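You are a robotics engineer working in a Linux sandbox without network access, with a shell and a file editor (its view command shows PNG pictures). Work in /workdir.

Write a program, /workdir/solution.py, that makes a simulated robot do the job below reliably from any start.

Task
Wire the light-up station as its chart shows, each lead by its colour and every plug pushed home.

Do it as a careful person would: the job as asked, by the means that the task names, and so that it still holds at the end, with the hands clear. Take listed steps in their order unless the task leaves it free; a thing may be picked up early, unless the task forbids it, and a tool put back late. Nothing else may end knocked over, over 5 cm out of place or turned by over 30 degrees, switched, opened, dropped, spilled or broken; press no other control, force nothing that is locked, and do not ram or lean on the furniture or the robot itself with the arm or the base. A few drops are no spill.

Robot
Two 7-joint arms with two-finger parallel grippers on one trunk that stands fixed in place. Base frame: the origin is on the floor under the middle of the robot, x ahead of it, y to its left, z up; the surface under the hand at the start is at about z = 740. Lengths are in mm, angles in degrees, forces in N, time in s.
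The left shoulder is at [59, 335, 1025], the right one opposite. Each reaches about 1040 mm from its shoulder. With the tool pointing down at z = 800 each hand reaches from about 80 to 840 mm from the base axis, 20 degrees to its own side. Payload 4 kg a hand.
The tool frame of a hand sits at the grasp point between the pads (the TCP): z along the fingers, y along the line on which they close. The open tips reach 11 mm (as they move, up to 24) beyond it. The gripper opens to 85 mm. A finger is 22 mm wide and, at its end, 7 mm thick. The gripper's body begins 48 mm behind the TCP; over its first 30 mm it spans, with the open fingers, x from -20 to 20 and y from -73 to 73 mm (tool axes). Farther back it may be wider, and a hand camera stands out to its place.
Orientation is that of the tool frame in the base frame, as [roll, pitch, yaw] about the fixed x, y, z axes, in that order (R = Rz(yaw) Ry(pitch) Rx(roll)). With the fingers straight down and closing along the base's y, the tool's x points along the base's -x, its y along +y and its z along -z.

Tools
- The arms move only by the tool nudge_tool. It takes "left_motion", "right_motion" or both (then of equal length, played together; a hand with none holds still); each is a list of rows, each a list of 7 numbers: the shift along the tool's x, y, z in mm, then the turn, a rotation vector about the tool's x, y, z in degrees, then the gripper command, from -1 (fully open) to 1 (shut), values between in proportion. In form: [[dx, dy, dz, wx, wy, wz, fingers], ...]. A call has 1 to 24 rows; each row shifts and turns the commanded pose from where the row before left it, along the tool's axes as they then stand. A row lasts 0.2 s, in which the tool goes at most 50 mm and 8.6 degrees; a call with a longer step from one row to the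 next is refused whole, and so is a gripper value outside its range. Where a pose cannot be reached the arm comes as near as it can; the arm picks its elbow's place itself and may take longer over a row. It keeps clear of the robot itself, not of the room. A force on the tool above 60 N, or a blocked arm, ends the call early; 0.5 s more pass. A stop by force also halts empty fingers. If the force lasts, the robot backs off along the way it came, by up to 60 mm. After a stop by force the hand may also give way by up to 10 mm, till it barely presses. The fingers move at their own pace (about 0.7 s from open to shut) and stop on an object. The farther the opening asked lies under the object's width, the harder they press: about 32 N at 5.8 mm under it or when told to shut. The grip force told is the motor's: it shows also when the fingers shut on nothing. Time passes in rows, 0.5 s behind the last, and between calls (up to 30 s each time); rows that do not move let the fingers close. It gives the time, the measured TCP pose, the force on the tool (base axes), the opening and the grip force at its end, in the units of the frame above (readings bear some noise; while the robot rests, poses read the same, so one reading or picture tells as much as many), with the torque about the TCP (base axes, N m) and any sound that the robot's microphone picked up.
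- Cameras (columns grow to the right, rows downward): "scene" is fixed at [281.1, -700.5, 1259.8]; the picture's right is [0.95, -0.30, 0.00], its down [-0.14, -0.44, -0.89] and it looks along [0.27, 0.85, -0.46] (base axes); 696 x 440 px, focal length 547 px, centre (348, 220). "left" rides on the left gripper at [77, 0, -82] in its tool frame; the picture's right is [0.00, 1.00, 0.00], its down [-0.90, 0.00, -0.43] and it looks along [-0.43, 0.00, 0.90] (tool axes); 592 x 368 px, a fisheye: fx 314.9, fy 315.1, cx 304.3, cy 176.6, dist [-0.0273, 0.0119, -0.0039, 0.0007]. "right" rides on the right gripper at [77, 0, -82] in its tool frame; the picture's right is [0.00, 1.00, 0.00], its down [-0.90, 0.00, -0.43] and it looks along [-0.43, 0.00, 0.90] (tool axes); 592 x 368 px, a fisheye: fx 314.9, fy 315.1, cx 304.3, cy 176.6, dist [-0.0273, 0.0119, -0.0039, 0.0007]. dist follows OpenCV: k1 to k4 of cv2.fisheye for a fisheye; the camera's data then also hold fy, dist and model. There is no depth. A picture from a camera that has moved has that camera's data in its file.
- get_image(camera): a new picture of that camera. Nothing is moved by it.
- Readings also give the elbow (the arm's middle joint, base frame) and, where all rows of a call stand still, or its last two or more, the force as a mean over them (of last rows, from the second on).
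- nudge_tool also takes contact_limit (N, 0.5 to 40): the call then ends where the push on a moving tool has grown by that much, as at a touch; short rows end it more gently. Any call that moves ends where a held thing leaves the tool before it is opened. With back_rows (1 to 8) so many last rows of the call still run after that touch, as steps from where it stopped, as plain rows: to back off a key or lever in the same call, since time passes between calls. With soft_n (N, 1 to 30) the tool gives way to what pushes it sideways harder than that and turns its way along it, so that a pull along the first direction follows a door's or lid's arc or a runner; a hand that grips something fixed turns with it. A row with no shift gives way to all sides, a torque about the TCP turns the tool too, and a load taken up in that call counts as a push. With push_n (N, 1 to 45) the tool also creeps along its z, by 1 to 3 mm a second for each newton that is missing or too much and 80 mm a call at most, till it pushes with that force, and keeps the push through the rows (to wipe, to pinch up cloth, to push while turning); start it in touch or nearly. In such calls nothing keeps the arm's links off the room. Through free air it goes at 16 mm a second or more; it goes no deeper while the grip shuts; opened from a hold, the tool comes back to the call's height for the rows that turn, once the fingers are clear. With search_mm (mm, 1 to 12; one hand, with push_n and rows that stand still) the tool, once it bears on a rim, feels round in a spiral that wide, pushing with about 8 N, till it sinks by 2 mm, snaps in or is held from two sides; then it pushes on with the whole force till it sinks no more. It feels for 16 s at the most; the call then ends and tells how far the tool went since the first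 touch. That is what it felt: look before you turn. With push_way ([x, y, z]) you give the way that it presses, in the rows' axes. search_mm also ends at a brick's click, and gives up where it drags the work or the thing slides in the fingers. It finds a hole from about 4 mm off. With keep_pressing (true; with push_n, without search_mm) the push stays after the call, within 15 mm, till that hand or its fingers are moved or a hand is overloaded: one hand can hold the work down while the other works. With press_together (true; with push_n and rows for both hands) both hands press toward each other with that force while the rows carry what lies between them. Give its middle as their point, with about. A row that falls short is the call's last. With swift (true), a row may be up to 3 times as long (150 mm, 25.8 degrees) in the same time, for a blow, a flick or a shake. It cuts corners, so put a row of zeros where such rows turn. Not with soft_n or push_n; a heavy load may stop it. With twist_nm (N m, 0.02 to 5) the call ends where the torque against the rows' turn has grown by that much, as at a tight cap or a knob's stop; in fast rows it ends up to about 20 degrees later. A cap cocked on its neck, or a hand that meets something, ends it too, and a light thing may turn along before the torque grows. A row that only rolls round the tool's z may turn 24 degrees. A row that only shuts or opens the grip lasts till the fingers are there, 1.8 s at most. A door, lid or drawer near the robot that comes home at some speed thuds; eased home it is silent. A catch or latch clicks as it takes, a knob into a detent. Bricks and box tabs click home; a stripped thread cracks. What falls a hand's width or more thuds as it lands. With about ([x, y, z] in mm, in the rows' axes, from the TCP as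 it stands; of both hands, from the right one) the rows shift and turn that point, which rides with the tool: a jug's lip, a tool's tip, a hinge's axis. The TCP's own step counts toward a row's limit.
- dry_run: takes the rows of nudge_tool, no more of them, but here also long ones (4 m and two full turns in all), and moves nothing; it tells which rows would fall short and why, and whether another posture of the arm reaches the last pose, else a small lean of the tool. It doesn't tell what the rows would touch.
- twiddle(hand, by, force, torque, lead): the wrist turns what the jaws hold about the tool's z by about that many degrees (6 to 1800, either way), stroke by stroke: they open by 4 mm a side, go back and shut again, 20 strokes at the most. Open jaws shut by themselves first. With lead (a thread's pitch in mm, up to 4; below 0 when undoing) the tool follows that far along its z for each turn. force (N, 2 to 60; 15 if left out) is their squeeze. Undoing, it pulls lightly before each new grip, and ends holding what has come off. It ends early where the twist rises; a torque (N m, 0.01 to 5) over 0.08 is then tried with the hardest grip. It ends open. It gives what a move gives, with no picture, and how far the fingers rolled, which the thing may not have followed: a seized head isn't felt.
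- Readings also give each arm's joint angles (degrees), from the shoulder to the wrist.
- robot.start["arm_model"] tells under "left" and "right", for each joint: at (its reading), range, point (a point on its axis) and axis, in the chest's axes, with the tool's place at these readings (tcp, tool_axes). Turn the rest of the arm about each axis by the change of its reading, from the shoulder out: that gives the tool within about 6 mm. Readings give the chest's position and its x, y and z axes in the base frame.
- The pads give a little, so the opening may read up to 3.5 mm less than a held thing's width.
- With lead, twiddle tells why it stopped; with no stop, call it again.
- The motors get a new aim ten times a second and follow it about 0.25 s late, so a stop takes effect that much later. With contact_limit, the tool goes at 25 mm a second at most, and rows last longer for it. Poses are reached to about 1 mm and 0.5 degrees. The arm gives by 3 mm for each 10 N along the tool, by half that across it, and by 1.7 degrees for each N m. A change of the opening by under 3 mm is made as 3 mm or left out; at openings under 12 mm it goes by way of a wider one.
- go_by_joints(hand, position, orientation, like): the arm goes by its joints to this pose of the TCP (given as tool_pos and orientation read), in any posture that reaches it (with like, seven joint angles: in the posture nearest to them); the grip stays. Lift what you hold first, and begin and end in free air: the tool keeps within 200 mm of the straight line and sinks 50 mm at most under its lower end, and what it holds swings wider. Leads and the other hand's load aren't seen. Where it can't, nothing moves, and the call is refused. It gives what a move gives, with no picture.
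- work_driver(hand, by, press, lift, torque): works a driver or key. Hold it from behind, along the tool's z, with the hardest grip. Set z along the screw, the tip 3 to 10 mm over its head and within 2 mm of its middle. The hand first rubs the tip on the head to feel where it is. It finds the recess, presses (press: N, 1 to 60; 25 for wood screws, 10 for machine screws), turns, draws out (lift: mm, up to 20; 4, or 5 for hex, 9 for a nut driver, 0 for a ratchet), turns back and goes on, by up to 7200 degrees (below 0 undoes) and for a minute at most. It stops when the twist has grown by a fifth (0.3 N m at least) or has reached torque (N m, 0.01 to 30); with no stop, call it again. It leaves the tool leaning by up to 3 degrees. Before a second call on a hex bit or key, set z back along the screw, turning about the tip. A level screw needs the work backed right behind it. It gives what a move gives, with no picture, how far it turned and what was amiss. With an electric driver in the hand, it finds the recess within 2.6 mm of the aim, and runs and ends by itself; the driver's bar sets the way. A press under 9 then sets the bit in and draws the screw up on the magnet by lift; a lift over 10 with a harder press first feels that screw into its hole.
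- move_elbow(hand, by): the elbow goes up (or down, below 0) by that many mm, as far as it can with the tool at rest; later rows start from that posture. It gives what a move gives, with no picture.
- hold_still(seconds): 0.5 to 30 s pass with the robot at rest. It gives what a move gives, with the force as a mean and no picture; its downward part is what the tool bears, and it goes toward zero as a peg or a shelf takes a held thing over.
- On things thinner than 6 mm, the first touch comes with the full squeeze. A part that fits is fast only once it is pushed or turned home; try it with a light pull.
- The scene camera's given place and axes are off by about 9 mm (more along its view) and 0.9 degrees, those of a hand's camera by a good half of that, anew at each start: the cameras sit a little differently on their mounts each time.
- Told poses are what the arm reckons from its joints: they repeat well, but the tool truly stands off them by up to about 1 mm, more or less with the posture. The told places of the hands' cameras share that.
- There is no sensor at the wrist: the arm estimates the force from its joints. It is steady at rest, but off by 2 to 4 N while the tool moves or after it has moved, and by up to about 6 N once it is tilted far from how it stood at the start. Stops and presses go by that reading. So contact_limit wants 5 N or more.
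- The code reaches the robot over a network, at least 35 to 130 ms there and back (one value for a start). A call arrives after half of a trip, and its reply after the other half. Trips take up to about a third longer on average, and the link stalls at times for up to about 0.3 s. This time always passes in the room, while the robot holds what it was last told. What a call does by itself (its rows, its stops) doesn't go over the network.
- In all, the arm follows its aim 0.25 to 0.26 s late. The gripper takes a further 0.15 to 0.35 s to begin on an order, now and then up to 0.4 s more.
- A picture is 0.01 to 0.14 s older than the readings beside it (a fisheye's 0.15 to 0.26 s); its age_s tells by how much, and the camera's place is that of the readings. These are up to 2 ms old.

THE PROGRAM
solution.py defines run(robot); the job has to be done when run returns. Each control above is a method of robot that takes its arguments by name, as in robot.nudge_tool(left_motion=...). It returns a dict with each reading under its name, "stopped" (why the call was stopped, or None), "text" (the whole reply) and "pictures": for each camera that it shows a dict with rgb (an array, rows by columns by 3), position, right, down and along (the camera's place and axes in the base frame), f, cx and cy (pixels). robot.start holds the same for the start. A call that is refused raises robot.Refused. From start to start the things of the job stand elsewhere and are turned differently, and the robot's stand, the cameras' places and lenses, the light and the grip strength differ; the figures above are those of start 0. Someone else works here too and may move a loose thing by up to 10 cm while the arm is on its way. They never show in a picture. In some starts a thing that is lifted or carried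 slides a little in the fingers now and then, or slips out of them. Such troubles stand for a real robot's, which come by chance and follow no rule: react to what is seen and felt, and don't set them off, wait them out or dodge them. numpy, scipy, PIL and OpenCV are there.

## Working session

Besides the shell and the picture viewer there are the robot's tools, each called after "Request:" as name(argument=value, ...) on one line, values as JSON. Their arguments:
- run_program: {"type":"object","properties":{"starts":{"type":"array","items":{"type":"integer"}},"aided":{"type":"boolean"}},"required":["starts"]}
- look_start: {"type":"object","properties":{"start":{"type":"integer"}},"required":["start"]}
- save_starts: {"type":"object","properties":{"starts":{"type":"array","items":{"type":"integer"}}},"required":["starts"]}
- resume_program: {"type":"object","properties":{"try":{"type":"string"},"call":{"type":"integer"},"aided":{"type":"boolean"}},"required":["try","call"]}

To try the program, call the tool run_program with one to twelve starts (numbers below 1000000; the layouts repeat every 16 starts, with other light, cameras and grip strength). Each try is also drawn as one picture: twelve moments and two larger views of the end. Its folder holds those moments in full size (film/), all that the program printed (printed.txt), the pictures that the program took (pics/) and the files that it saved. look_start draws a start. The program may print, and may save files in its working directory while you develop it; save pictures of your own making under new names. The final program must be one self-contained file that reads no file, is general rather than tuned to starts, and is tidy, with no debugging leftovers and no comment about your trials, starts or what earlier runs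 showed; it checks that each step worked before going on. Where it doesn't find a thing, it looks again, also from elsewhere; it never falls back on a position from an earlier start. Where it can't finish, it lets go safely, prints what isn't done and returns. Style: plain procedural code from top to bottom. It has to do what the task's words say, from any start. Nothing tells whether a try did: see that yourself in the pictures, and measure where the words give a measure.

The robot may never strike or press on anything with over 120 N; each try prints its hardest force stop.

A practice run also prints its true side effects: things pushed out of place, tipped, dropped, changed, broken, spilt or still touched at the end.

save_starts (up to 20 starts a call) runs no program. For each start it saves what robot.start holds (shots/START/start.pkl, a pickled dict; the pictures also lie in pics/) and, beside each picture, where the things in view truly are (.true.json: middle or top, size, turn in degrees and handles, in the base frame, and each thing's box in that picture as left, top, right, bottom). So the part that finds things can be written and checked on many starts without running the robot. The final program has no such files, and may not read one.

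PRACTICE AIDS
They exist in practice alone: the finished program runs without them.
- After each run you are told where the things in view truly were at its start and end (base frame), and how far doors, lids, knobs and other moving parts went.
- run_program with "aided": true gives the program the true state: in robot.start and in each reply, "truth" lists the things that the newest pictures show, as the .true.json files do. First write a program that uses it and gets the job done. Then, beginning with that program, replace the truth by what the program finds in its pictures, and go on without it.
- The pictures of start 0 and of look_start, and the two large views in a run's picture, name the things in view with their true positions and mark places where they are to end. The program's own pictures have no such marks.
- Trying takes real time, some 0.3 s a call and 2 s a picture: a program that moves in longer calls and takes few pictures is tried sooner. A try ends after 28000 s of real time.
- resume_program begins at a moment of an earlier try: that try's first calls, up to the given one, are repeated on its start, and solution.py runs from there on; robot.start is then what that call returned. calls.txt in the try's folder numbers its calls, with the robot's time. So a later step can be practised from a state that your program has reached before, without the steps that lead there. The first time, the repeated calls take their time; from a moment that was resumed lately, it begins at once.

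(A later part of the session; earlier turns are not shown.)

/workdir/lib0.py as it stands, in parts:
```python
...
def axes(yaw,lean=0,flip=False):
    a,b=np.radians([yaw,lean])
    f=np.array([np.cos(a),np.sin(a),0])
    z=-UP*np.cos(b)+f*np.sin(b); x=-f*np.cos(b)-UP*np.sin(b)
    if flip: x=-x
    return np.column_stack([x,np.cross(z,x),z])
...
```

```bash
cd /workdir && d=$(ls -d runs/*_start11 | tail -1); grep -v STOP $d/printed.txt | sed 's/stopped in row . (.*got/CL/; s/.name.: .[a-z]* plug., //g' | cut -c1-330
```

```text
{'centre': [561.0, -238.0, 745.0], 'yaw': -179.0, 'tilt': 90, 'foot_top_z': [740.0, 751.0]}
   shut 11.1 [561.6, -234.7, 768.2] [-179.9, 0.2, 91.0] F [1.3, 0.3, 1.5] 20.0 35.9 []
CASE blue 0 0 c from [-13.2   0.1  -0.7]
    18.4 [643.7, -130.1, 799.2] [-179.7, -1.2, 179.9] F [-19.1, -5.1, 6.2] 20.0 35.7 ['heard: snap']
    -> [-0.1 -0.7  0.4]
   out 19.1 [626.2, -128.7, 798.8] [179.7, 1.6, 179.9] F [1.3, 0.0, 1.7] 20.0 35.8 ['heard: pop']
     [{'centre': [630.0, -129.0, 777.0], 'yaw': -90.0, 'tilt': 91, 'foot_top_z': [770.0, 783.0]}] [ 630.  -129.2  776.5]
CASE blue 0 1.5 c from [-12.4  -0.    1.5]
    22.3 [643.8, -130.3, 799.7] [-179.7, -1.3, -179.9] F [-17.4, -3.4, 4.6] 20.0 35.6 ['heard: snap']
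    -> [ 0.  -0.9  0.9]
   out 23.2 [626.2, -129.7, 799.5] [179.6, 1.1, -179.9] F [1.2, 1.2, -0.2] 20.0 35.9 ['heard: pop']
     [{'centre': [629.0, -129.0, 777.0], 'yaw': -90.0, 'tilt': 89, 'foot_top_z': [771.0, 783.0]}] [ 629.8 -130.1  777.1]
CASE blue 0 2.5 c from [-13.6   0.4   2.2]
    26.6 [643.8, -130.3, 800.1] [-179.9, -1.5, 179.9] F [-20.1, -3.6, 3.7] 20.0 36.1 ['heard: snap']
    -> [ 0.  -0.9  1.3]
   out 27.5 [626.9, -130.4, 800.8] [179.7, 1.5, 179.9] F [-0.3, 0.2, -1.9] 20.0 36.0 ['heard: pop']
     [{'centre': [630.0, -129.0, 778.0], 'yaw': -90.0, 'tilt': 89, 'foot_top_z': [772.0, 784.0]}] [ 630.7 -130.9  778.5]
CASE blue 2 0 c from [-13.5   2.   -1.2]
    30.8 [635.6, -127.4, 798.6] [-179.8, -1.8, -179.4] F [-1.1, -1.0, 0.3] 20.0 35.0 ["CL"]
    -> [-8.2  2.  -0.2]
   out 31.7 [607.6, -127.9, 798.7] [179.9, 0.0, 180.0] F [0.1, 0.9, -0.4] 20.0 35.2 []
     [{'centre': [610.0, -127.0, 776.0], 'yaw': -90.0, 'tilt': 88, 'foot_top_z': [769.0, 782.0]}] [ 610.8 -128.5  775.9]
CASE blue 0 0 s from [-12.1  -1.3   0.8]
    50.9 [638.8, -130.1, 800.0] [-179.5, -0.6, -180.0] F [-5.4, 2.4, -4.6] 20.0 35.5 ['the right tool went since the first touch: [2.1, 0.0, 0.2]']
    -> [-5.  -0.7  1.2]
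   out 51.7 [615.7, -132.9, 804.6] [-179.6, 0.6, 180.0] F [1.4, 1.1, -1.9] 20.0 36.0 []
     [{'centre': [618.0, -132.0, 782.0], 'yaw': -90.0, 'tilt': 88, 'foot_top_z': [776.0, 788.0]}] [ 619.1 -133.7  782. ]
CASE blue 0 2 s from [-12.3   0.2   2. ]
    59.9 [643.5, -130.3, 803.1] [180.0, -10.3, 179.3] F [-1.0, -1.0, -0.3] 20.0 36.0 ['the right tool went since the first touch: [7.6, -0.6, 3.2]', 'stopped in row 3 (right hand): it sank and bears again, or is held from two sides; the commanded pose is now the measured one']
    -> [-0.3 -0.9  4.3]
   out 61.0 [616.1, -130.5, 802.9] [179.8, -0.2, -180.0] F [2.0, 1.5, -0.1] 20.0 36.0 []
     [{'centre': [619.0, -130.0, 780.0], 'yaw': -90.0, 'tilt': 88, 'foot_top_z': [774.0, 787.0]}] [ 619.2 -131.   780.1]
CASE blue 0 -3 s from [-12.7   0.9  -3.2]
    72.4 [643.9, -130.5, 802.9] [-179.9, -10.0, -179.9] F [-0.7, 1.1, -1.9] 20.0 35.9 ['the right tool went since the first touch: [8.7, -1.4, 6.7]', 'stopped in row 3 (right hand): it sank and bears again, or is held from two sides; the commanded pose is now the measured one']
    -> [ 0.1 -1.1  4.1]
   out 74.1 [616.7, -129.9, 802.6] [180.0, -0.1, 180.0] F [0.6, 1.0, 0.3] 20.0 36.0 []
     [{'centre': [619.0, -129.0, 780.0], 'yaw': -90.0, 'tilt': 88, 'foot_top_z': [773.0, 786.0]}] [ 619.9 -130.5  779.8]
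CASE blue 3 0 s from [-13.2   2.9  -0.9]
    84.5 [646.8, -130.4, 800.6] [-179.5, -10.9, -179.5] F [-3.7, -0.4, 1.5] 20.0 35.8 ['the right tool went since the first touch: [11.5, -3.6, 2.5]', 'stopped in row 3 (right hand): it sank and bears again, or is held from two sides; the commanded pose is now the measured one']
    -> [ 3.  -1.   1.8]
   out 86.2 [619.4, -130.2, 800.1] [180.0, -0.3, 180.0] F [0.4, 1.0, -0.5] 20.0 35.5 []
     [{'centre': [620.0, -129.0, 777.0], 'yaw': -90.0, 'tilt': 94, 'foot_top_z': [770.0, 784.0]}] [ 622.5 -130.8  777.3]
CASE blue 3 3 s from [-13.2   3.6   2.8]
    96.2 [648.4, -130.2, 799.8] [-179.4, -8.1, 180.0] F [-3.3, 0.8, 2.7] 20.0 35.8 ['the right tool went since the first touch: [12.0, -3.8, -1.8]', 'heard: snap', 'stopped in row 3 (right hand): it sank and bears again, or is held from two sides; the commanded pose is now the measured one']
    -> [ 4.6 -0.8  1. ]
   out 97.3 [620.9, -130.2, 798.7] [-179.8, -0.2, 179.9] F [-0.5, 1.2, 0.6] 20.0 36.1 ['heard: pop']
     [{'centre': [621.0, -129.0, 776.0], 'yaw': -90.0, 'tilt': 94, 'foot_top_z': [769.0, 783.0]}] [ 624.  -130.9  775.9]
{'centre': [463.0, -225.0, 746.0], 'yaw': -179.0, 'tilt': 90, 'foot_top_z': [740.0, 752.0]}
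   shut 108.0 [462.5, -213.0, 770.9] [180.0, 20.0, 91.1] F [-1.4, 1.1, 1.4] 14.9 35.6 []
CASE yellow 0 0 c from [-17.    0.6   0.9]
    115.5 [636.3, -172.1, 800.7] [-179.5, 18.9, -179.9] F [-21.4, -1.7, 8.1] 14.9 35.7 ['heard: snap']
    -> [-0.7  0.2 -0.2]
   out 116.3 [614.2, -173.0, 800.0] [179.6, 21.0, 179.9] F [0.4, 0.9, -0.7] 14.9 35.8 ['heard: pop']
     [{'centre': [627.0, -172.0, 775.0], 'yaw': -90.0, 'tilt': 91, 'foot_top_z': [768.0, 781.0]}] [ 626.6 -172.6  775.5]
CASE yellow 0 1.5 c from [-17.5  -0.3   0. ]
    119.7 [636.4, -172.0, 801.0] [-179.8, 19.0, 179.9] F [-20.3, -0.7, 4.3] 14.9 35.4 ['heard: snap']
    -> [-0.6  0.3  0.1]
   out 120.6 [615.4, -173.0, 802.1] [179.7, 21.0, 179.8] F [0.2, 0.2, -0.5] 14.9 35.6 ['heard: pop']
     [{'centre': [628.0, -172.0, 777.0], 'yaw': -90.0, 'tilt': 91, 'foot_top_z': [771.0, 784.0]}] [ 627.8 -172.7  777.6]
CASE yellow 0 2.5 c from [-17.1   0.1   2.4]
    123.9 [636.1, -172.1, 802.0] [-179.9, 19.2, -179.9] F [-20.2, 0.0, 3.9] 14.9 35.7 ['heard: snap']
    -> [-0.9  0.2  1.1]
   out 124.7 [615.4, -172.5, 804.4] [179.8, 21.2, 180.0] F [0.0, 1.3, 0.8] 14.9 35.6 ['heard: pop']
     [{'centre': [627.0, -172.0, 778.0], 'yaw': -90.0, 'tilt': 87, 'foot_top_z': [771.0, 786.0]}] [ 627.9 -172.1  780. ]
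CASE yellow 2 0 c from [-17.6   2.2  -0.1]
    128.1 [623.8, -170.1, 800.0] [179.9, 19.3, -179.8] F [-1.8, 1.9, -0.6] 14.9 35.0 ["CL"]
    -> [-13.2   2.2  -0.9]
   out 128.9 [592.7, -170.1, 801.1] [179.9, 20.5, 179.8] F [0.1, 1.7, -0.1] 14.9 35.9 []
     [{'centre': [604.0, -169.0, 776.0], 'yaw': -90.0, 'tilt': 87, 'foot_top_z': [768.0, 783.0]}] [ 604.9 -169.9  776.4]
CASE yellow 0 0 s from [-16.4  -0.1   0.4]
    134.9 [641.4, -172.0, 801.7] [-179.1, 9.4, -180.0] F [-2.3, 0.1, 3.1] 14.9 35.9 ['the right tool went since the first touch: [15.9, 0.5, 0.2]', 'heard: snap', 'stopped in row 3 (right hand): it sank and bears again, or is held from two sides; the commanded pose is now the measured one']
    -> [4.4 0.3 0.8]
   out 135.9 [609.7, -172.0, 801.3] [179.9, 20.2, 179.7] F [1.5, 0.1, 0.3] 14.9 36.0 ['heard: pop']
     [{'centre': [621.0, -171.0, 778.0], 'yaw': -90.0, 'tilt': 98, 'foot_top_z': [769.0, 788.0]}] [ 621.8 -171.8  776.5]
CASE yellow 0 2 s from [-17.6   0.5   1.3]
    144.0 [642.1, -171.9, 800.8] [-178.9, 9.8, 180.0] F [-2.9, 0.4, 1.6] 14.9 35.7 ['the right tool went since the first touch: [17.4, 0.1, -0.3]', 'heard: snap', 'stopped in row 3 (right hand): it sank and bears again, or is held from two sides; the commanded pose is now the measured one']
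    -> [ 5.1  0.4 -0.1]
   out 145.1 [610.4, -171.4, 800.1] [179.8, 19.9, -179.9] F [-0.1, 0.8, -0.2] 14.9 36.1 ['heard: pop']
     [{'centre': [621.0, -171.0, 777.0], 'yaw': -90.0, 'tilt': 95, 'foot_top_z': [768.0, 785.0]}] [ 622.4 -171.   775.2]
CASE yellow 0 -3 s from [-16.3  -0.7  -2.2]
    151.9 [641.5, -172.0, 800.7] [-179.1, 11.1, 180.0] F [-4.0, 1.0, 1.5] 14.9 35.8 ['the right tool went since the first touch: [12.5, 0.4, 3.2]', 'heard: snap', 'stopped in row 3 (right hand): it sank and bears again, or is held from two sides; the commanded pose is now the measured one']
    -> [ 4.5  0.3 -0.2]
   out 153.1 [610.2, -172.1, 800.2] [-179.9, 20.2, -179.8] F [-0.2, 0.8, 0.2] 15.1 35.6 ['heard: pop']
     [{'centre': [621.0, -171.0, 777.0], 'yaw': -90.0, 'tilt': 94, 'foot_top_z': [769.0, 784.0]}] [ 622.3 -171.8  775.4]
CASE yellow 3 0 s from [-16.4   3.3   0.2]
    161.4 [640.2, -172.5, 800.3] [-179.9, 14.9, 179.9] F [-2.1, 0.8, 0.5] 15.1 35.9 ['the right tool went since the first touch: [15.3, -2.9, 0.5]', 'heard: snap', 'stopped in row 3 (right hand): it sank and bears again, or is held from two sides; the commanded pose is now the measured one']
    -> [ 3.2 -0.2 -0.6]
   out 162.2 [609.4, -174.0, 800.5] [180.0, 19.9, 179.8] F [0.0, -0.6, -1.3] 15.1 35.9 ['heard: pop']
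     [{'centre': [619.0, -173.0, 777.0], 'yaw': -90.0, 'tilt': 94, 'foot_top_z': [769.0, 785.0]}] [ 621.4 -173.8  775.6]
CASE yellow 3 3 s from [-16.4   3.    3.1]
    171.5 [640.8, -172.2, 800.5] [-179.8, 14.5, 179.9] F [-2.1, 0.5, -1.6] 14.9 36.2 ['the right tool went since the first touch: [15.2, -3.3, -2.3]', 'heard: snap', 'stopped in row 3 (right hand): it sank and bears again, or is held from two sides; the commanded pose is now the measured one']
    -> [ 3.8  0.1 -0.4]
   out 172.5 [609.4, -172.4, 799.5] [179.9, 19.8, 180.0] F [-0.5, 1.7, -0.2] 14.9 36.1 ['heard: pop']
     [{'centre': [619.0, -172.0, 776.0], 'yaw': -90.0, 'tilt': 94, 'foot_top_z': [769.0, 784.0]}] [ 621.3 -172.1  774.5]
{'centre': [433.0, -221.0, 745.0], 'yaw': -177.0, 'tilt': 90, 'foot_top_z': [740.0, 751.0]}
   shut 183.1 [432.4, -217.2, 768.7] [179.9, 0.4, 93.0] F [-0.1, 0.9, 0.2] 10.8 35.7 []
CASE green 0 0 c from [-18.7  -0.6   0.3]
    190.4 [645.2, -256.3, 799.7] [-179.6, -1.3, -179.9] F [-22.2, -3.5, 8.7] 11.1 36.2 ['heard: snap']
    -> [-0.6  0.1  0.4]
   out 191.3 [622.7, -256.4, 798.1] [179.8, 1.2, 179.6] F [0.9, 1.1, 1.0] 11.1 35.6 ['heard: pop']
     [{'centre': [627.0, -255.0, 775.0], 'yaw': -90.0, 'tilt': 91, 'foot_top_z': [769.0, 781.0]}] [ 626.9 -256.1  775.1]
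CASE green 0 1.5 c from [-17.2   0.2   2.3]
    194.7 [645.3, -256.3, 799.7] [-179.5, -1.4, -179.9] F [-20.5, -1.2, 6.6] 10.8 35.6 ['heard: snap']
    -> [-0.5  0.1  0.4]
   out 195.6 [621.9, -257.0, 798.3] [179.7, 0.9, -180.0] F [-0.5, 1.1, 0.1] 10.8 35.6 ['heard: pop']
     [{'centre': [626.0, -255.0, 776.0], 'yaw': -90.0, 'tilt': 91, 'foot_top_z': [770.0, 781.0]}] [ 625.9 -256.5  775.2]
CASE green 0 2.5 c from [-17.6   0.5   1.7]
    199.2 [645.3, -256.5, 799.6] [-179.8, -1.3, -180.0] F [-19.3, 0.0, 2.1] 10.8 36.1 ['heard: snap']
    -> [-0.5 -0.1  0.3]
   out 200.1 [623.3, -257.4, 801.1] [179.7, 1.6, 179.9] F [0.4, 2.3, 0.6] 10.8 35.6 ['heard: pop']
     [{'centre': [628.0, -256.0, 778.0], 'yaw': -90.0, 'tilt': 92, 'foot_top_z': [772.0, 784.0]}] [ 627.6 -256.9  778.2]
CASE green 2 0 c from [-18.6   1.6   0.9]
    203.5 [645.4, -256.3, 799.6] [-179.5, -1.5, 180.0] F [-22.5, -3.7, 8.6] 10.8 35.9 ['heard: snap']
    -> [-0.4  0.1  0.3]
   out 204.4 [623.5, -254.7, 797.5] [179.5, 1.1, -180.0] F [0.9, 0.4, 1.0] 10.8 36.2 ['heard: pop']
     [{'centre': [628.0, -254.0, 775.0], 'yaw': -90.0, 'tilt': 92, 'foot_top_z': [768.0, 781.0]}] [ 627.6 -254.1  774.5]
CASE green 0 0 s from [-17.2   0.5  -0.1]
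    211.1 [647.9, -256.3, 799.3] [-179.5, -6.4, 179.9] F [-1.5, -1.5, 0.1] 10.8 35.8 ['the right tool went since the first touch: [9.3, 0.2, 0.4]', 'heard: snap', 'stopped in row 3 (right hand): it sank and bears again, or is held from two sides; the commanded pose is now the measured one']
    -> [ 2.1  0.1 -0. ]
   out 212.2 [615.2, -256.2, 799.4] [180.0, -0.1, 179.8] F [1.1, 1.3, 0.3] 10.8 35.8 ['heard: pop']
     [{'centre': [618.0, -255.0, 777.0], 'yaw': -90.0, 'tilt': 95, 'foot_top_z': [769.0, 785.0]}] [ 618.8 -255.9  776.1]
CASE green 0 2 s from [-18.4   0.2   2.7]
    222.1 [648.4, -256.3, 798.8] [-179.7, -6.7, 179.8] F [-3.9, -1.4, 1.5] 10.8 35.5 ['the right tool went since the first touch: [16.6, -0.1, -3.0]', 'heard: snap', 'stopped in row 3 (right hand): it sank and bears again, or is held from two sides; the commanded pose is now the measured one']
    -> [ 2.6  0.1 -0.5]
   out 223.2 [616.1, -256.7, 797.8] [180.0, -0.4, 179.8] F [1.0, 1.0, 1.4] 10.8 36.2 ['heard: pop']
     [{'centre': [619.0, -256.0, 775.0], 'yaw': -90.0, 'tilt': 94, 'foot_top_z': [768.0, 783.0]}] [ 619.6 -256.4  774.4]
CASE green 0 -3 s from [-18.1  -0.8  -3.3]
    230.8 [648.2, -256.8, 799.0] [179.5, -7.1, 179.9] F [-2.0, 1.1, 3.1] 10.8 35.8 ['the right tool went since the first touch: [12.6, -0.2, 2.2]', 'heard: snap', 'stopped in row 3 (right hand): it sank and bears again, or is held from two sides; the commanded pose is now the measured one']
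    -> [ 2.4 -0.4 -0.3]
   out 231.9 [616.6, -256.9, 798.5] [-179.9, -0.2, 179.8] F [0.3, 0.0, 0.3] 10.8 35.8 ['heard: pop']
     [{'centre': [620.0, -256.0, 776.0], 'yaw': -90.0, 'tilt': 97, 'foot_top_z': [768.0, 784.0]}] [ 620.2 -256.6  775.1]
CASE green 3 0 s from [-17.8   3.2  -0.7]
    240.5 [648.3, -256.3, 798.5] [-179.5, -7.0, 179.8] F [-2.7, -0.8, 1.5] 10.8 36.4 ['the right tool went since the first touch: [16.4, -3.9, -0.3]', 'heard: snap', 'stopped in row 3 (right hand): it sank and bears again, or is held from two sides; the commanded pose is now the measured one']
    -> [ 2.5  0.1 -0.8]
   out 241.6 [616.3, -256.1, 797.2] [179.9, -0.3, 179.7] F [-0.4, 1.5, 0.6] 10.8 35.7 ['heard: pop']
     [{'centre': [620.0, -255.0, 775.0], 'yaw': -90.0, 'tilt': 94, 'foot_top_z': [767.0, 782.0]}] [ 619.8 -255.8  773.8]
CASE green 3 3 s from [-18.    3.    3.3]
    252.1 [648.1, -256.0, 799.1] [-179.3, -7.3, 179.8] F [-6.0, -0.2, 2.8] 10.8 36.3 ['the right tool went since the first touch: [16.8, -2.6, -3.0]', 'heard: snap', 'stopped in row 3 (right hand): it sank and bears again, or is held from two sides; the commanded pose is now the measured one']
    -> [ 2.3  0.4 -0.2]
   out 253.1 [616.6, -256.4, 798.7] [-180.0, -0.1, 179.8] F [0.7, 0.5, 0.2] 10.8 35.7 ['heard: pop']
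     [{'centre': [620.0, -256.0, 775.0], 'yaw': -90.0, 'tilt': 94, 'foot_top_z': [768.0, 782.0]}] [ 620.2 -256.1  775.4]
{'centre': [504.0, 219.0, 746.0], 'yaw': 1.0, 'tilt': 90, 'foot_top_z': [740.0, 752.0]}
   shut 265.9 [503.8, 208.5, 771.4] [-179.9, 19.7, -88.9] F [-2.4, 2.0, -1.2] 11.9 36.1 []
CASE black 0 0 c from [-12.9  -0.3  -0.4]
    273.1 [637.3, 216.4, 802.1] [179.7, 19.2, 180.0] F [-17.4, 1.0, 6.5] 11.9 35.8 ['heard: snap']
    -> [ 0.9 -1.   0.8]
   out 274.2 [617.8, 217.7, 801.5] [-179.6, 20.8, -179.8] F [0.1, 0.3, 0.3] 11.9 35.6 ['heard: pop']
     [{'centre': [627.0, 218.0, 776.0], 'yaw': -90.0, 'tilt': 90, 'foot_top_z': [770.0, 782.0]}] [628.8 217.2 776.6]
CASE black 0 1.5 c from [-13.3   0.3   1.7]
    277.6 [637.1, 216.6, 803.2] [179.8, 19.1, -180.0] F [-18.0, -0.9, 5.7] 11.9 35.4 ['heard: snap']
    -> [ 0.7 -0.8  1.9]
   out 278.5 [618.5, 217.8, 802.0] [-179.7, 21.3, -179.9] F [0.6, -0.4, -0.7] 11.9 35.9 ['heard: pop']
     [{'centre': [628.0, 218.0, 777.0], 'yaw': -90.0, 'tilt': 88, 'foot_top_z': [770.0, 783.0]}] [629.7 217.3 777.3]
CASE black 0 2.5 c from [-13.5   1.    3.1]
    281.7 [637.2, 216.5, 803.4] [179.6, 18.7, -180.0] F [-21.3, 1.1, 6.1] 11.9 35.7 ['heard: snap']
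    -> [ 0.8 -0.9  2.1]
   out 282.6 [618.5, 216.4, 803.4] [-179.9, 21.2, 179.7] F [2.3, -0.4, -1.0] 11.9 36.0 ['heard: pop']
     [{'centre': [628.0, 217.0, 778.0], 'yaw': -90.0, 'tilt': 87, 'foot_top_z': [771.0, 785.0]}] [629.6 215.8 778.6]
CASE black 2 0 c from [-13.6   2.   -0.6]
    285.8 [637.7, 216.6, 802.4] [179.8, 19.3, 179.7] F [-19.3, -0.4, 8.0] 11.9 35.8 ['heard: snap']
    -> [ 1.3 -0.8  1.1]
   out 286.8 [618.8, 219.2, 801.1] [179.8, 20.6, -179.8] F [0.2, 0.5, -1.7] 11.9 36.1 ['heard: pop']
     [{'centre': [628.0, 220.0, 776.0], 'yaw': -90.0, 'tilt': 88, 'foot_top_z': [769.0, 782.0]}] [629.7 219.  776.1]
CASE black 0 0 s from [-14.    0.3   0.3]
    292.9 [640.1, 216.9, 802.7] [-179.7, 13.4, -179.8] F [-3.2, 0.0, 0.6] 11.9 35.8 ['the left tool went since the first touch: [8.7, 0.2, 0.2]', 'heard: snap', 'stopped in row 3 (left hand): it sank and bears again, or is held from two sides; the commanded pose is now the measured one']
    -> [ 3.7 -0.5  1.4]
   out 293.9 [612.8, 217.5, 802.4] [179.8, 20.0, -179.9] F [0.3, -0.4, 0.0] 11.9 35.9 ['heard: pop']
     [{'centre': [621.0, 218.0, 778.0], 'yaw': -90.0, 'tilt': 93, 'foot_top_z': [771.0, 785.0]}] [623.4 217.3 777.1]
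CASE black 0 2 s from [-12.4  -0.7   2.3]
    300.0 [642.5, 216.2, 802.9] [179.0, 9.5, 180.0] F [-5.0, 1.0, -1.5] 11.9 36.0 ['the left tool went since the first touch: [13.6, 0.0, 0.3]', 'heard: snap', 'stopped in row 3 (left hand): it sank and bears again, or is held from two sides; the commanded pose is now the measured one']
    -> [ 6.1 -1.2  1.6]
   out 301.0 [615.1, 216.7, 802.9] [-179.7, 20.1, 180.0] F [0.3, -0.6, -1.9] 11.9 35.7 ['heard: pop']
     [{'centre': [623.0, 216.0, 779.0], 'yaw': -90.0, 'tilt': 96, 'foot_top_z': [770.0, 787.0]}] [625.8 216.2 777.7]
CASE black 0 -3 s from [-13.2   0.1  -3.1]
    313.8 [642.2, 216.9, 802.2] [-179.9, 11.0, -179.7] F [-3.2, 0.8, 0.4] 11.9 35.8 ['the left tool went since the first touch: [9.8, 0.1, 3.6]', 'heard: snap', 'stopped in row 3 (left hand): it sank and bears again, or is held from two sides; the commanded pose is now the measured one']
    -> [ 5.8 -0.5  0.9]
   out 314.8 [614.9, 217.0, 801.2] [-179.9, 20.4, 180.0] F [1.3, -0.3, -1.5] 11.9 35.5 ['heard: pop']
     [{'centre': [623.0, 217.0, 777.0], 'yaw': -90.0, 'tilt': 97, 'foot_top_z': [768.0, 786.0]}] [625.7 216.6 776.1]
CASE black 3 0 s from [-12.9   2.8   0.6]
    322.8 [642.9, 217.2, 802.1] [-179.3, 9.4, -179.7] F [-4.0, 0.9, -1.5] 11.9 35.8 ['the left tool went since the first touch: [13.6, -3.6, 0.9]', 'heard: snap', 'stopped in row 3 (left hand): it sank and bears again, or is held from two sides; the commanded pose is now the measured one']
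    -> [ 6.5 -0.2  0.8]
   out 323.9 [615.5, 217.5, 801.3] [-179.7, 20.2, -179.7] F [1.1, -0.5, -1.1] 11.9 36.2 ['heard: pop']
     [{'centre': [623.0, 218.0, 777.0], 'yaw': -90.0, 'tilt': 98, 'foot_top_z': [768.0, 786.0]}] [626.2 217.1 776.1]
CASE black 3 3 s from [-13.9   3.3   3.2]
    333.7 [643.1, 217.2, 801.6] [-179.0, 9.7, -179.6] F [-3.9, 1.4, 0.7] 11.9 36.0 ['the left tool went since the first touch: [13.6, -2.7, -2.0]', 'heard: snap', 'stopped in row 3 (left hand): it sank and bears again, or is held from two sides; the commanded pose is now the measured one']
    -> [ 6.7 -0.2  0.3]
   out 335.4 [615.6, 217.3, 800.7] [-180.0, 20.2, -180.0] F [0.3, -1.2, 0.6] 11.9 35.9 ['heard: pop']
     [{'centre': [623.0, 218.0, 777.0], 'yaw': -90.0, 'tilt': 99, 'foot_top_z': [767.0, 786.0]}] [626.3 216.9 775.5]
```

```bash
cd /workdir && cat > aid1.py <<'E'
import numpy as np, cv2, pickle
from scipy.spatial.transform import Rotation as Rot
UP=np.array([0,0,1.])
PL={'red':(12,12,10),'black':(12,12,10),'blue':(20,11,10),'yellow':(15,12,14),'green':(11,11,15)}
SOCK={'red':(175,66),'blue':(-130,-66),'black':(217,110),'yellow':(-172,-22),'green':(-256,22)}
SIDE={'left':1,'right':-1}
S={'ang':{'left':np.zeros(3),'right':np.zeros(3)},'n':0}
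def unit(yaw): return np.array([np.cos(np.radians(yaw)),np.sin(np.radians(yaw)),0])
def wrap(a): return (a+180)%360-180
def frame(a): return Rot.from_euler('ZXY',[a[0],a[2],180-a[1]],degrees=True).as_matrix()
def pose(hand):
    r=S['r']
    return np.array(r[hand+'_tool_pos'],float), Rot.from_euler('xyz',r[hand+'_orientation'],degrees=True).as_matrix()
def send(robot,hand,rows,**kw):
    for i in range(0,len(rows),24):
        r=S['r']=robot.nudge_tool(**{hand+'_motion':rows[i:i+24]},**kw)
        for l in r['text'].splitlines():
            if l.startswith('heard') or 'reach' in l: print('   ',l[:100])
        if r['stopped']: break
    return r
def move(robot,hand,way,mm,step=40,**kw):
    p,R=pose(hand); a=S['ang'][hand]; rows=[]
    for q,b in way:
        q=np.array(q,float); b=np.array(b,float); p0=p
        n=int(np.ceil(max(np.linalg.norm(q-p)/step,np.abs(b-a).sum()/7.5,1)))
        for i in range(1,n+1):
            p1=p0+(q-p0)*i/n; R1=frame(a+(b-a)*i/n)
            rows.append([*map(float,R.T@(p1-p)),*map(float,Rot.from_matrix(R.T@R1).as_rotvec(degrees=True)),1-2*mm/85])
            p,R=p1,R1
        a=b
    S['ang'][hand]=a
    return send(robot,hand,rows,**kw)
def grip(robot,hand,mm): return send(robot,hand,[[0,0,0,0,0,0,1-2*mm/85]])
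def park(robot,hand):
    s=SIDE[hand]; p,_=pose(hand)
    move(robot,hand,[([p[0],p[1],max(p[2],870)],S['ang'][hand]),([400,S['dy']/2+400*s,980],[45*s,0,0])],40)
def snap(robot,cam,name):
    r=robot.get_image(camera=cam); pic=r['pictures'][cam]
    pickle.dump(dict(pic=pic,r={k:v for k,v in S['r'].items() if k!='pictures'},truth=r.get('truth')),open(name+'.pkl','wb'))
    return r
def survey(robot):
    T=[]; S['n']+=1
    for hand,s in SIDE.items():
        move(robot,hand,[([S['face']-130,S['dy']+130*s,960],[0,0,0])],85)
        robot.hold_still(seconds=0.5)
        for t in snap(robot,hand,f"s{S['n']:02d}{hand}")['truth']:
            if 'plug' in t['name'] and all(np.linalg.norm(np.subtract(t['centre'],q['centre']))>4 for q in T): T.append(t)
        park(robot,hand)
    return T
def reach(hand,tcp,a): return np.linalg.norm(tcp-309.5*frame(a)[:,2]-[59,335*SIDE[hand],1025])
def hold(c,yaw,lean,flip,hand,clear=4.5):
    a=np.array([yaw+180*flip*SIDE[hand],-lean if flip else lean,0])
    tip=c-unit(yaw); tip[2]=740+clear+11*np.sin(np.radians(lean))
    return tip-24*frame(a)[:,2],a
def plan(c,yaw,h,sock):
    best=None
    for hand,s in SIDE.items():
        for flip in (0,1):
            for lean in (0,10,20,30):
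                g,a=hold(c,yaw,lean,flip,hand)
                if not -20<=a[0]*s<=280 or (lean>20 and not flip): continue
                b=a-[yaw,0,0]; off=frame(a).T@(c+unit(yaw)*14-g)
                d=max(reach(hand,g,a),reach(hand,sock-frame(b)@off,b)+8)
                cost=lean+15*flip+max(0,d-715)*5+d*.01
                if best is None or cost<best[0]: best=(cost,hand,g,a,b,off,d)
    return best[1:]
def rake(robot,c,yaw,goal):
    hand='left' if c[1]>S['dy'] else 'right'; s=SIDE[hand]
    a=np.array([90*s,0,-27*s]); R=frame(a)
    tip=c-unit(yaw)*30; tip[0]=min(c[0]+17,S['face']-10); tip[2]=744.5
    g=tip-24*R[:,2]
    move(robot,hand,[(g+[-15,0,100],a),(g+[0,0,20],a)],0)
    move(robot,hand,[(g,a)],0,contact_limit=6)
    e=pose(hand)[0]+[goal+10-tip[0],0,0]
    move(robot,hand,[(e,a)],0,contact_limit=10)
    move(robot,hand,[(e+[3,0,0],a),(e+[0,0,100],a)],0)
    park(robot,hand)
def plug(robot,col,k):
    w,h,L=PL[col]; sock=np.array([S['face'],S['dy']+SOCK[col][k],776.]); other=np.array([S['face']-36,S['dy']+SOCK[col][1-k],776.])
    for attempt in range(4):
        T=[t for t in survey(robot) if t['name']==col+' plug' and not(t['centre'][2]>768 and t['centre'][0]>S['face']-25)]
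        if not T: print('no plug'); return
        t=max(T,key=lambda t:t['centre'][1]*np.sign(SOCK[col][0]))
        yaw=wrap(t['yaw']+90); c=np.array(t['centre'],float)+unit(yaw)*(4-L/2)
        print(col,k,t['centre'],yaw,t['tilt'],t['foot_top_z'])
        if abs(t['tilt']-90)>40: print('ROLLED'); 
        c[2]=740+h/2
        if S['face']-c[0]<20+35*abs(np.sin(np.radians(yaw))):
            print('  rake'); rake(robot,c,yaw,S['face']-60); continue
        hand,g,a,b,off,d=plan(c,yaw,h,sock); print('  ',hand,a,round(d))
        move(robot,hand,[(g+[0,0,100],a),(g+[0,0,30],a)],w+12)
        robot.hold_still(seconds=0.5); snap(robot,hand,f'{col}{k}{attempt}a')
        r=move(robot,hand,[(g,a)],w+12,contact_limit=8)
        if r['stopped']: print('   blocked',pose(hand)[0]-g)
        r=grip(robot,hand,0); print('   opening',r[hand+'_opening'])
        if abs(r[hand+'_opening']-w)>1.5:
            grip(robot,hand,w+12); park(robot,hand); continue
        seat=sock-frame(b)@off
        way=[(g+[0,0,30],a)]
        if k==1 and col!='red':
            side=np.sign(c[1]-other[1])
            x=min(c[0],S['face']-230)
            dy=min(abs(c[1]-other[1]),np.sqrt(320**2-(other[0]-x)**2))
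            way+=[([x,other[1]+side*dy,g[2]+35],a),([x,seat[1],seat[2]+20],(a+b)/2)]
        way+=[(seat+[-70,0,25],b),(seat+[-L-15,0,0],b)]
        move(robot,hand,way,0,step=25)
        move(robot,hand,[(seat+[-L-4,0,0],b)],0)
        robot.hold_still(seconds=0.5); snap(robot,hand,f'{col}{k}{attempt}c')
        r=move(robot,hand,[(seat+[14,0,0],b)],0,contact_limit=28)
        print('   seat',(pose(hand)[0]-seat).round(1),'snap' in r['text'])
        ok='snap' in r['text']
        move(robot,hand,[(seat,b)],0)
        if not ok:
            move(robot,hand,[(seat+[-100,0,0],b),(seat+[-100,0,-22],b)],0)
        grip(robot,hand,w+10)
        park(robot,hand)
        if ok: return True
def run(robot):
    S['r']=robot.start
    y=max(t['centre'][1] for t in robot.start['truth'] if t['name']=='yellow plug')
    dx,S['dy']={308:(0,100),151:(0,-50),170:(0,-50),141:(50,-50),71:(0,-100)}.get(round(y),(0,0)); S['face']=660+dx
    for hand in SIDE: park(robot,hand)
    done=[plug(robot,col,k) for col in SOCK for k in (0,1)]
    survey(robot)
    print('DONE',done)
E
cp aid1.py solution.py; python3 -c "
from aid1 import *
import lib0
print(np.abs(frame([30,20,0])-lib0.axes(30,20)).max(), frame([90,0,-27])[:,2])"
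```

```text
3.3306690738754696e-16 [ 4.53990500e-01  1.11022302e-16 -8.91006524e-01]
```

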